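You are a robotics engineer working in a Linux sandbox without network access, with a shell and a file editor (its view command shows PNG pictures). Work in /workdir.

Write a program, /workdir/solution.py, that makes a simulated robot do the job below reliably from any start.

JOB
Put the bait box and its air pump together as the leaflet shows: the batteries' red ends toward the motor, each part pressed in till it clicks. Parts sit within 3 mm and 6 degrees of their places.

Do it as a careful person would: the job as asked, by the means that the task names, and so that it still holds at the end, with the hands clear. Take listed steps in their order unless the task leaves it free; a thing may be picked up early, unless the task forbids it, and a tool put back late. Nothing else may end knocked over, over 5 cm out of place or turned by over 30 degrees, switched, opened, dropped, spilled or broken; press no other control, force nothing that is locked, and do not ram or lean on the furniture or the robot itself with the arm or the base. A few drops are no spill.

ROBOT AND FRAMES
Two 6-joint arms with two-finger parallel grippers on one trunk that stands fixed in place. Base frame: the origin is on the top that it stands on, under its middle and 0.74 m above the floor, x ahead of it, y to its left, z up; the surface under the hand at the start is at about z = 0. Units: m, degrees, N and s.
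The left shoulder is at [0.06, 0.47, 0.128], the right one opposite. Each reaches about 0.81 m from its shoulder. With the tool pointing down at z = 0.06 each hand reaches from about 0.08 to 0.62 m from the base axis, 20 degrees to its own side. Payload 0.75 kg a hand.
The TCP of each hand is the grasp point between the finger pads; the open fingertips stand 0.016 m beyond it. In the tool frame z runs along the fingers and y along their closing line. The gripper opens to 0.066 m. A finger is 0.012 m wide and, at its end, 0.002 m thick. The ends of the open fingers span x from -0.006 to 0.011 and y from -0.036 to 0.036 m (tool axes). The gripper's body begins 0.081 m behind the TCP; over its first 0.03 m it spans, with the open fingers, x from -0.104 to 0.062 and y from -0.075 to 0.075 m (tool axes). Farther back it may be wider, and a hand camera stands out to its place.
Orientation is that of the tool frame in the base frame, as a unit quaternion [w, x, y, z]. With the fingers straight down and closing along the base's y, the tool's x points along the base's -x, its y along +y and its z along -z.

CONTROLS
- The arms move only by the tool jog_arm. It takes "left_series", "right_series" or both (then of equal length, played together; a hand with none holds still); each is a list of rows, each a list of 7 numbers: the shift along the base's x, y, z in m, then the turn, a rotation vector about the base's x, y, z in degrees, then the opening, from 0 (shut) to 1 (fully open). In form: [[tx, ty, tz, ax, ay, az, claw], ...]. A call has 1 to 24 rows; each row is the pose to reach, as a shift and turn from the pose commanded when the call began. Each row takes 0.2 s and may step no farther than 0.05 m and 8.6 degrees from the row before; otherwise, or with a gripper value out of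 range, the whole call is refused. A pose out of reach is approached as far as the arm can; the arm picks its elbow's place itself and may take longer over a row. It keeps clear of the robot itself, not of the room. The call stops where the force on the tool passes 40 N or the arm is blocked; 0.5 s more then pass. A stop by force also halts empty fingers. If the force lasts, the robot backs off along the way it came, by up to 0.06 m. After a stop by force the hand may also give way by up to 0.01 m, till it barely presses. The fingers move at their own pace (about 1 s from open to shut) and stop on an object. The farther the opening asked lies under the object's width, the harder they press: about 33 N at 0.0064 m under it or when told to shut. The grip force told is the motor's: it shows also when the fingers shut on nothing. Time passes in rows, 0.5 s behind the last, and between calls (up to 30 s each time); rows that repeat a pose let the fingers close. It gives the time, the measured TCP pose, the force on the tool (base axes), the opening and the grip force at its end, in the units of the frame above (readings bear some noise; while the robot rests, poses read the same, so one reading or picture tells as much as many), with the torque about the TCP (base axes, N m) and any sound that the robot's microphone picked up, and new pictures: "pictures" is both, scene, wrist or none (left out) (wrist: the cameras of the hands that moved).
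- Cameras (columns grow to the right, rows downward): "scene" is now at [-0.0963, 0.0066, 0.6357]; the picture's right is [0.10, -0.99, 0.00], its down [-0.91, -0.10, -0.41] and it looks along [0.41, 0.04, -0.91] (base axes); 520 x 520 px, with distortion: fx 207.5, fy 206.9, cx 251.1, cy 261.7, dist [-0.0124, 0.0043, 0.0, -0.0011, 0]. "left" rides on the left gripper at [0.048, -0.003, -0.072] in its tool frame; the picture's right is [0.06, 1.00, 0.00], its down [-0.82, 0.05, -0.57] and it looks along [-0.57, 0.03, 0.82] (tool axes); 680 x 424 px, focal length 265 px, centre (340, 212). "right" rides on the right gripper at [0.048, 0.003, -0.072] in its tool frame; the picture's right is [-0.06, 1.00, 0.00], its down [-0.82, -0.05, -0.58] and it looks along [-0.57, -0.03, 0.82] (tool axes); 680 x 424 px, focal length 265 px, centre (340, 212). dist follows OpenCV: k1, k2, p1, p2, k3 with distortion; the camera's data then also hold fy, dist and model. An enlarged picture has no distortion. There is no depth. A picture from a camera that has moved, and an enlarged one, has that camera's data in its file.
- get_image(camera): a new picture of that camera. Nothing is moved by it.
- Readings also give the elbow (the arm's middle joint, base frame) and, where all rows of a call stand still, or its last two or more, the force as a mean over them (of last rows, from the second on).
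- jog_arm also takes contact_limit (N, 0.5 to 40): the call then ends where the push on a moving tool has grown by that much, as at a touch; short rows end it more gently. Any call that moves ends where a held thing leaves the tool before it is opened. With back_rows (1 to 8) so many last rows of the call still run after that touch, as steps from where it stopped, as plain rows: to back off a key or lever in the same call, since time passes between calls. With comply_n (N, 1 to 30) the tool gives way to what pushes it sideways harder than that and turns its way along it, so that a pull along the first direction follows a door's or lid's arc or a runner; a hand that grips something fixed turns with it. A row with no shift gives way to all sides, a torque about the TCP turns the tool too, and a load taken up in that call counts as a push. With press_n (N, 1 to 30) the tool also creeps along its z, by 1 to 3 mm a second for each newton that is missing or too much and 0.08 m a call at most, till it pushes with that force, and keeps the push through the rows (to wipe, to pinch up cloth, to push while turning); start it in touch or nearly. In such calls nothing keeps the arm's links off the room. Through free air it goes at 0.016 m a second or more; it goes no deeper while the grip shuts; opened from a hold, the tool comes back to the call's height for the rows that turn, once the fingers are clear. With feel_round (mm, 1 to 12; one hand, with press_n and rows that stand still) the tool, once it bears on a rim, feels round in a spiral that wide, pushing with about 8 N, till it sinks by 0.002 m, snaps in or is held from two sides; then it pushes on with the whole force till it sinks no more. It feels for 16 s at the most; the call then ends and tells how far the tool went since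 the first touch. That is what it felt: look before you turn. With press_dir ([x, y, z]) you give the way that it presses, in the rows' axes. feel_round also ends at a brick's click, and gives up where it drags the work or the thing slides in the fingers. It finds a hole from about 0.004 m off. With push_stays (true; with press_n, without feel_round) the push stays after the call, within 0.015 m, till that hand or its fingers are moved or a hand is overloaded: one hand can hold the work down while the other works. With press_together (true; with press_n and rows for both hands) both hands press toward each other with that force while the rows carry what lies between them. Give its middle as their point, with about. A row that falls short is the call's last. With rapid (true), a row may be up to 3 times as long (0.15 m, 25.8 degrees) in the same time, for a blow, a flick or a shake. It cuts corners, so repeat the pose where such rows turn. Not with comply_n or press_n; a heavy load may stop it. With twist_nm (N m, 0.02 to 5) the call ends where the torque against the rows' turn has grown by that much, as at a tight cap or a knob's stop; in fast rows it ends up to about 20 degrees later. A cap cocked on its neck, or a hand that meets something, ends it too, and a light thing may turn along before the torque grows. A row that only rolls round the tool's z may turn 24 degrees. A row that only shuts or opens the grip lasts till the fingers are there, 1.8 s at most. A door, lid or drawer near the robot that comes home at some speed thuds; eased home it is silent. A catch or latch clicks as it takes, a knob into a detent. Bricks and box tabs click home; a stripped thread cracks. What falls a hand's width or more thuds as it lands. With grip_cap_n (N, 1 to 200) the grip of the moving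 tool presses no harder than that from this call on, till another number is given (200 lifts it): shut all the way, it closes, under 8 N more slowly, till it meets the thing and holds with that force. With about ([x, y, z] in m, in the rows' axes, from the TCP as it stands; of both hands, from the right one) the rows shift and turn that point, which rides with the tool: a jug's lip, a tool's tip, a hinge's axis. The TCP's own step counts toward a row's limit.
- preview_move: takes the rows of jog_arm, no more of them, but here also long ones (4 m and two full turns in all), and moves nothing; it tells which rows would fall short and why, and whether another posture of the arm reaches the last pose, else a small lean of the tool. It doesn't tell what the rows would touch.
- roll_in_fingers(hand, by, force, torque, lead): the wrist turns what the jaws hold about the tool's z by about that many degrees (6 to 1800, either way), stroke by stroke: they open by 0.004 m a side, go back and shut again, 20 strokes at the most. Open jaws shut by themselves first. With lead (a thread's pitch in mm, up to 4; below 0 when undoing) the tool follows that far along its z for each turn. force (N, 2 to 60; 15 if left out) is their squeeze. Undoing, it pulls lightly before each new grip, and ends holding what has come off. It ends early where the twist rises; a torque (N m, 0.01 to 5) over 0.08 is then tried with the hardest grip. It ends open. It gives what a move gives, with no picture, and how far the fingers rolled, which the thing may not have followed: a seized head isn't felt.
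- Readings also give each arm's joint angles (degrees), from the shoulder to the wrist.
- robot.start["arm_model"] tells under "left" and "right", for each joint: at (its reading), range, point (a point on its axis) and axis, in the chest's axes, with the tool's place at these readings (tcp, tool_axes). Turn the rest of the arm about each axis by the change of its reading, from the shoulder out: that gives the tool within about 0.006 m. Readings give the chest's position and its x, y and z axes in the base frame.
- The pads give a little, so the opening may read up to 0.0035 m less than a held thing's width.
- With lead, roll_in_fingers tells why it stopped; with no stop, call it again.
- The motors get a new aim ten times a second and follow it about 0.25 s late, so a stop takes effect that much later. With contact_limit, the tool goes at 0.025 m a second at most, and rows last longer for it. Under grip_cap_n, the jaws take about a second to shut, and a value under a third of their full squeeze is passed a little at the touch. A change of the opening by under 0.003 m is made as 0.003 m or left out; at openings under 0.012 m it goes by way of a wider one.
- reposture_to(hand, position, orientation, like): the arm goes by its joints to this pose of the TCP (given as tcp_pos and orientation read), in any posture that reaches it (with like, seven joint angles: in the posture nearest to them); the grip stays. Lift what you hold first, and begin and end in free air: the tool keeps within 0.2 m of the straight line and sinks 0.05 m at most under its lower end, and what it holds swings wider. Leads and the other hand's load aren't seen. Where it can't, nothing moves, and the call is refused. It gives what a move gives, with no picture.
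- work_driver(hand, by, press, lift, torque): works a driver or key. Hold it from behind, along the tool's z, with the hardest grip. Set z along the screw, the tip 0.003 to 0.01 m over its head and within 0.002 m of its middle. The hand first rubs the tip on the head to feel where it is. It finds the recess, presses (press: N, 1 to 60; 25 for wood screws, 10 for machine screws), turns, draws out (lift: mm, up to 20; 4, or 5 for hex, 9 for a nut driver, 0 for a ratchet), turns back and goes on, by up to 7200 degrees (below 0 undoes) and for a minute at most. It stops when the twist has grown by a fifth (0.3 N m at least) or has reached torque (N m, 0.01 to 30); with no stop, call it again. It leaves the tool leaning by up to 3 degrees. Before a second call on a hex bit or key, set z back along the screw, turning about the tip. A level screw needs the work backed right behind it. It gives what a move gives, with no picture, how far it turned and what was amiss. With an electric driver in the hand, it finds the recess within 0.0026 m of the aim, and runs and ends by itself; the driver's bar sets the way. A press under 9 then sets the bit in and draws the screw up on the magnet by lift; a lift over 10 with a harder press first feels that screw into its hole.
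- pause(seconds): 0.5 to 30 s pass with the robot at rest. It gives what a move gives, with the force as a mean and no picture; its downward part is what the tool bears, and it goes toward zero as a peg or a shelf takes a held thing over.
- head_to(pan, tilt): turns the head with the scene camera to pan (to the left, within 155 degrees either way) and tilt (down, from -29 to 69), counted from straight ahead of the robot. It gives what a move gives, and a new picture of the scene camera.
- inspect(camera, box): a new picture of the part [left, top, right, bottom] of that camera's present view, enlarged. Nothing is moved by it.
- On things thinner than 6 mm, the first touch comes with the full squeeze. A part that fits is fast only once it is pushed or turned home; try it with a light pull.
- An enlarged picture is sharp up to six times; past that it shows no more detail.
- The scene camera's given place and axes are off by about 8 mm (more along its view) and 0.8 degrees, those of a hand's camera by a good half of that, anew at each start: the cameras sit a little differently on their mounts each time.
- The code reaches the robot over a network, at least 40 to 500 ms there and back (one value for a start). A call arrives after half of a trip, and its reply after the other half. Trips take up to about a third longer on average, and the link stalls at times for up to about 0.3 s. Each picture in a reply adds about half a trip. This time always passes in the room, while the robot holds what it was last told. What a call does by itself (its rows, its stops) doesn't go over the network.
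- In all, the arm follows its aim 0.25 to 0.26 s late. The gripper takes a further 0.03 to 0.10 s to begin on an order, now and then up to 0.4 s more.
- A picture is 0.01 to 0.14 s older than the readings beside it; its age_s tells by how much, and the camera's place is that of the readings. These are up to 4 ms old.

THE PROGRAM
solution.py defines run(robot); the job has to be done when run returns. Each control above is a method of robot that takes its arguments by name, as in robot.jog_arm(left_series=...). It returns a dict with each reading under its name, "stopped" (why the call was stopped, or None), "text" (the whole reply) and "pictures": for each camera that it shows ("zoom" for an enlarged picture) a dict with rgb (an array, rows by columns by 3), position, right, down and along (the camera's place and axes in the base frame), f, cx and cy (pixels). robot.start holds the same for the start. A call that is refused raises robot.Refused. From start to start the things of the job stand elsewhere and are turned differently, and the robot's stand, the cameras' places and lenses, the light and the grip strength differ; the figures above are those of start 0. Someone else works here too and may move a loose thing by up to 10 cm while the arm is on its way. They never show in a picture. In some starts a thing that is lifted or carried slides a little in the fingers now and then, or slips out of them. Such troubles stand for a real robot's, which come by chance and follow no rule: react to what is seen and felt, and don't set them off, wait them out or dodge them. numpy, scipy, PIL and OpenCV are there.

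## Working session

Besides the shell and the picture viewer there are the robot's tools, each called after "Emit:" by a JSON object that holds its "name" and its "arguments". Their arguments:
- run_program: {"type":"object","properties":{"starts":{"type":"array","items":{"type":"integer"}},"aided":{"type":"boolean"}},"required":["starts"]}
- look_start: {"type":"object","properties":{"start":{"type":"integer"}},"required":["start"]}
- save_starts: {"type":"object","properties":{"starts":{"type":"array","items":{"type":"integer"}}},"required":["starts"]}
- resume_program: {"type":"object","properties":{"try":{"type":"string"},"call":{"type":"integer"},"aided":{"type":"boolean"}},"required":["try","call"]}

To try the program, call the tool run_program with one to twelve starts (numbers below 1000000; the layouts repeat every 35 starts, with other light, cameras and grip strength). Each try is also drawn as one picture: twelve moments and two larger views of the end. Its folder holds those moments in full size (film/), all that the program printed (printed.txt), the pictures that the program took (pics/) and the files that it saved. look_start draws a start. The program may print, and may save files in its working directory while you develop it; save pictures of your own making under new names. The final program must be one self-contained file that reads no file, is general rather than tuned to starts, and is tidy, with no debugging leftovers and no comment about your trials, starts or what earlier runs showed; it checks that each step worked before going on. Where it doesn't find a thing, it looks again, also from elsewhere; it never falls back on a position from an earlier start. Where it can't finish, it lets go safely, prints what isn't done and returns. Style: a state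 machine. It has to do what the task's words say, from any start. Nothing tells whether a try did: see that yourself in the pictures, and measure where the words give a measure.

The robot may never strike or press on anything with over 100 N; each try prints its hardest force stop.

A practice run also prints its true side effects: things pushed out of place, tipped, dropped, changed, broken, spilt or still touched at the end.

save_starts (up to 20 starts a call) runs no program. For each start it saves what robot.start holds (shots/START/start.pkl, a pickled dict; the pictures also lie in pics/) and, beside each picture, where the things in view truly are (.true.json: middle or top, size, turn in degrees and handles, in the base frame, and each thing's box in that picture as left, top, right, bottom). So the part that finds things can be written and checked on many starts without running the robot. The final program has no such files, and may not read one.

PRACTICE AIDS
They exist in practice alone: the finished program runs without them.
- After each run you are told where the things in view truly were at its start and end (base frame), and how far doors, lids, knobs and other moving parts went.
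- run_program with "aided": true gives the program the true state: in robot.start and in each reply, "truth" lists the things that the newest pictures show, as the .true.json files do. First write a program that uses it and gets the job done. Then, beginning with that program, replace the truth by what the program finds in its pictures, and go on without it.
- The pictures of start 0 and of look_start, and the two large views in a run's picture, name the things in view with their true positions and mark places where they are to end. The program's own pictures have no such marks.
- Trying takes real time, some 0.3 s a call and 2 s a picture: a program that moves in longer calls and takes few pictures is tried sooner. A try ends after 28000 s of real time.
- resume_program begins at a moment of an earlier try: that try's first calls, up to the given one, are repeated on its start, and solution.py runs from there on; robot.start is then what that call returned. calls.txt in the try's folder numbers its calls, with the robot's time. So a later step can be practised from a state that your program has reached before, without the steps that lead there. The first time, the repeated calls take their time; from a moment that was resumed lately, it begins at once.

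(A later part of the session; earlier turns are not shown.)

View /workdir/v/c.png

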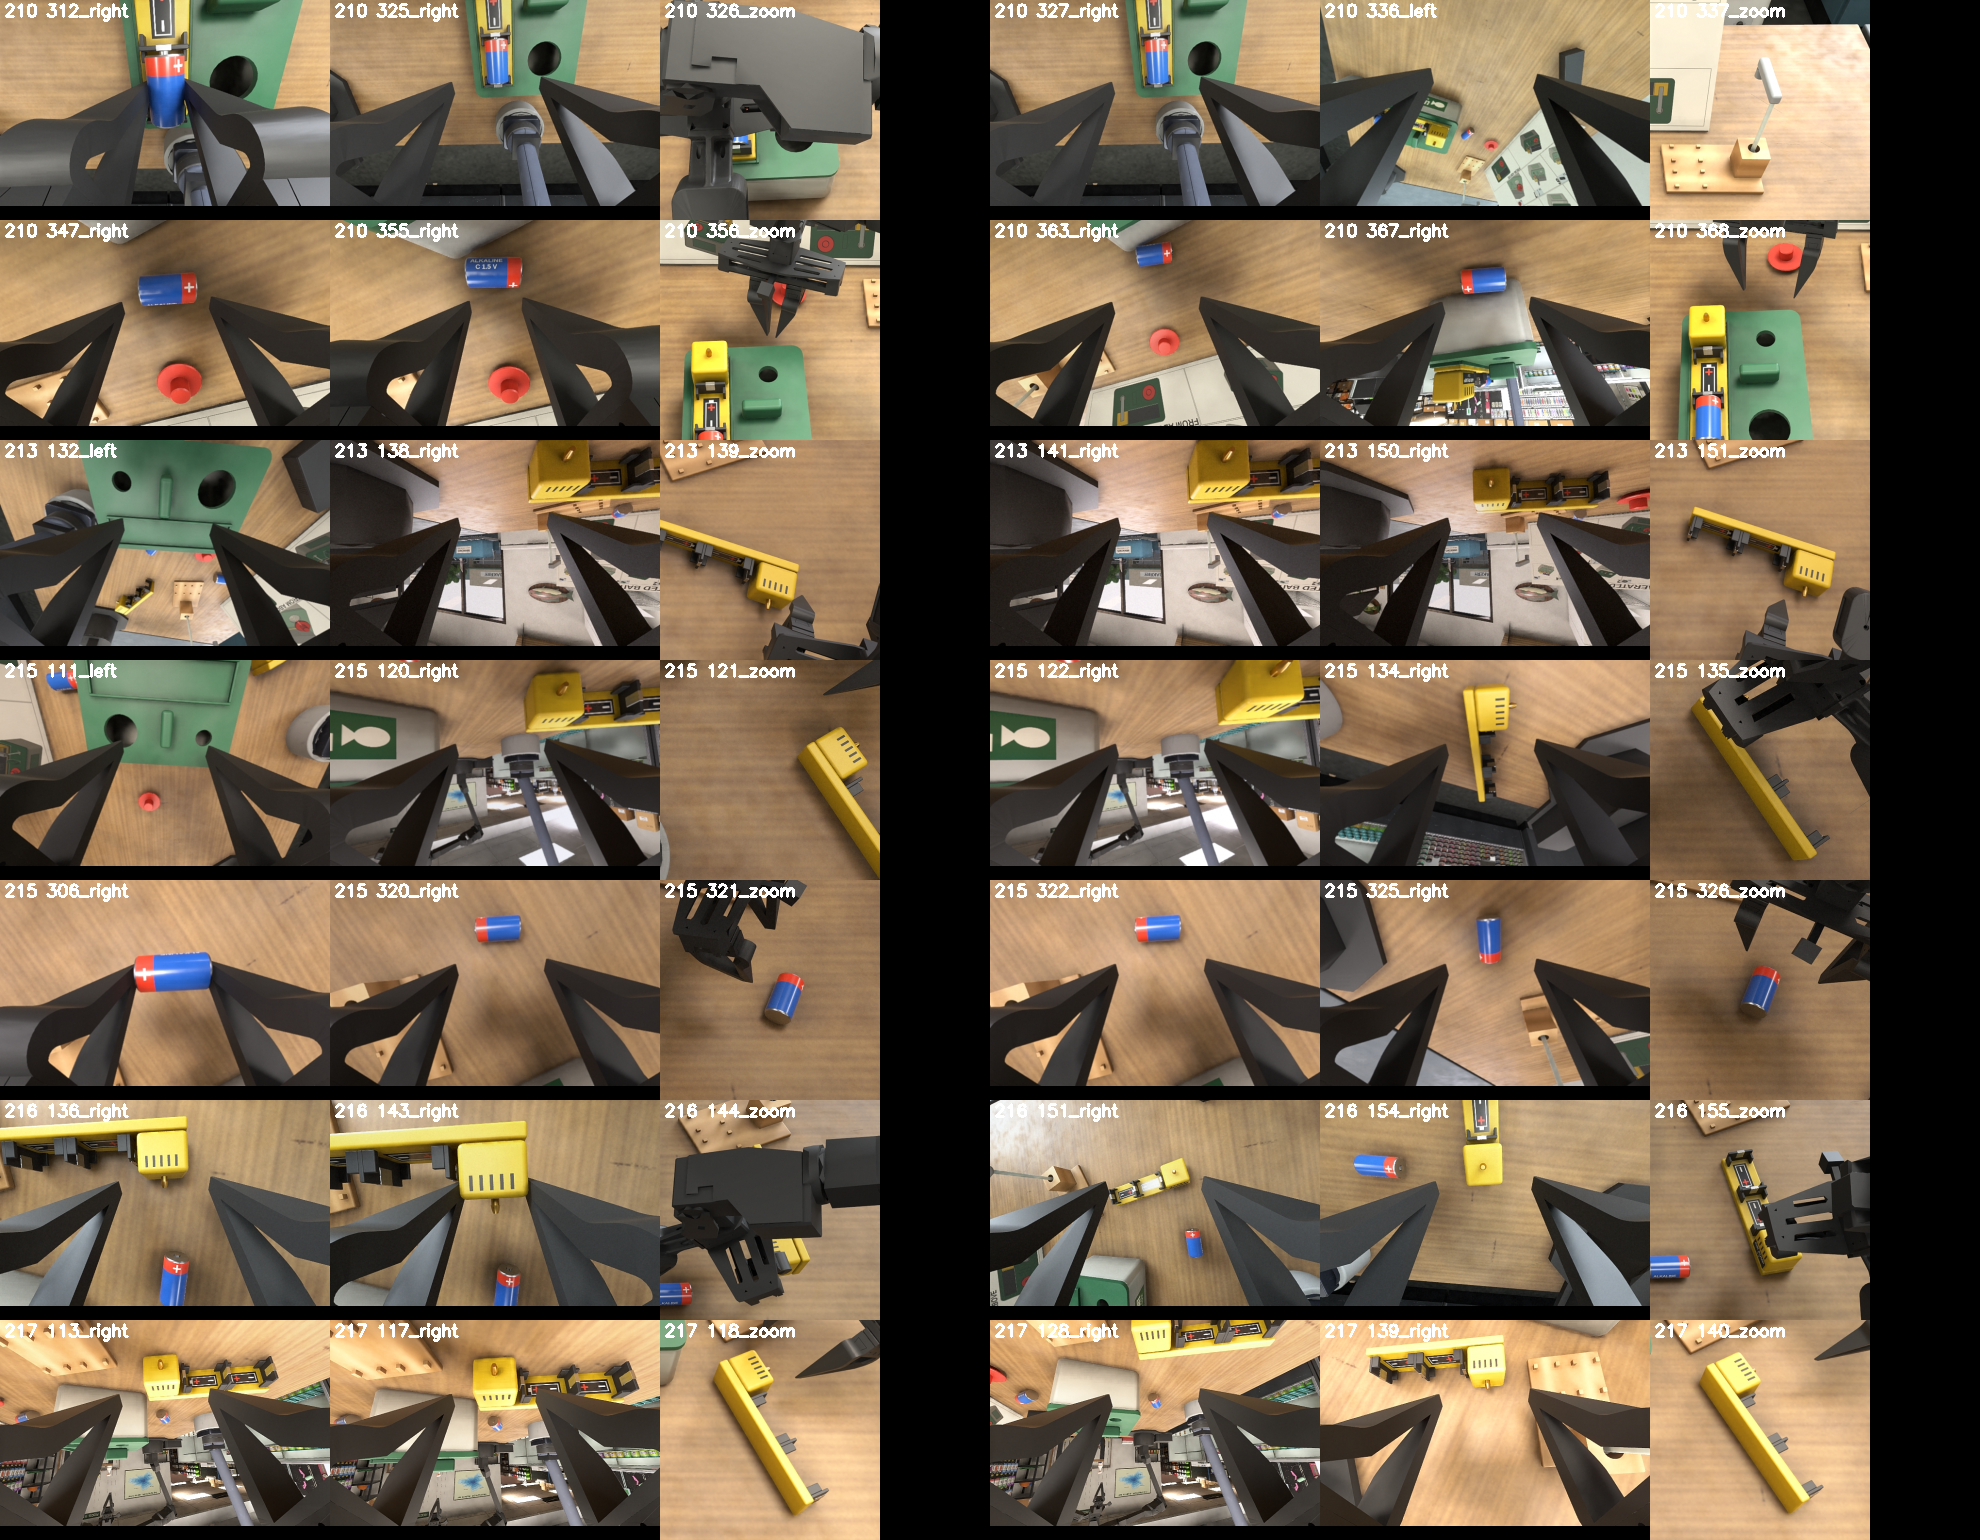

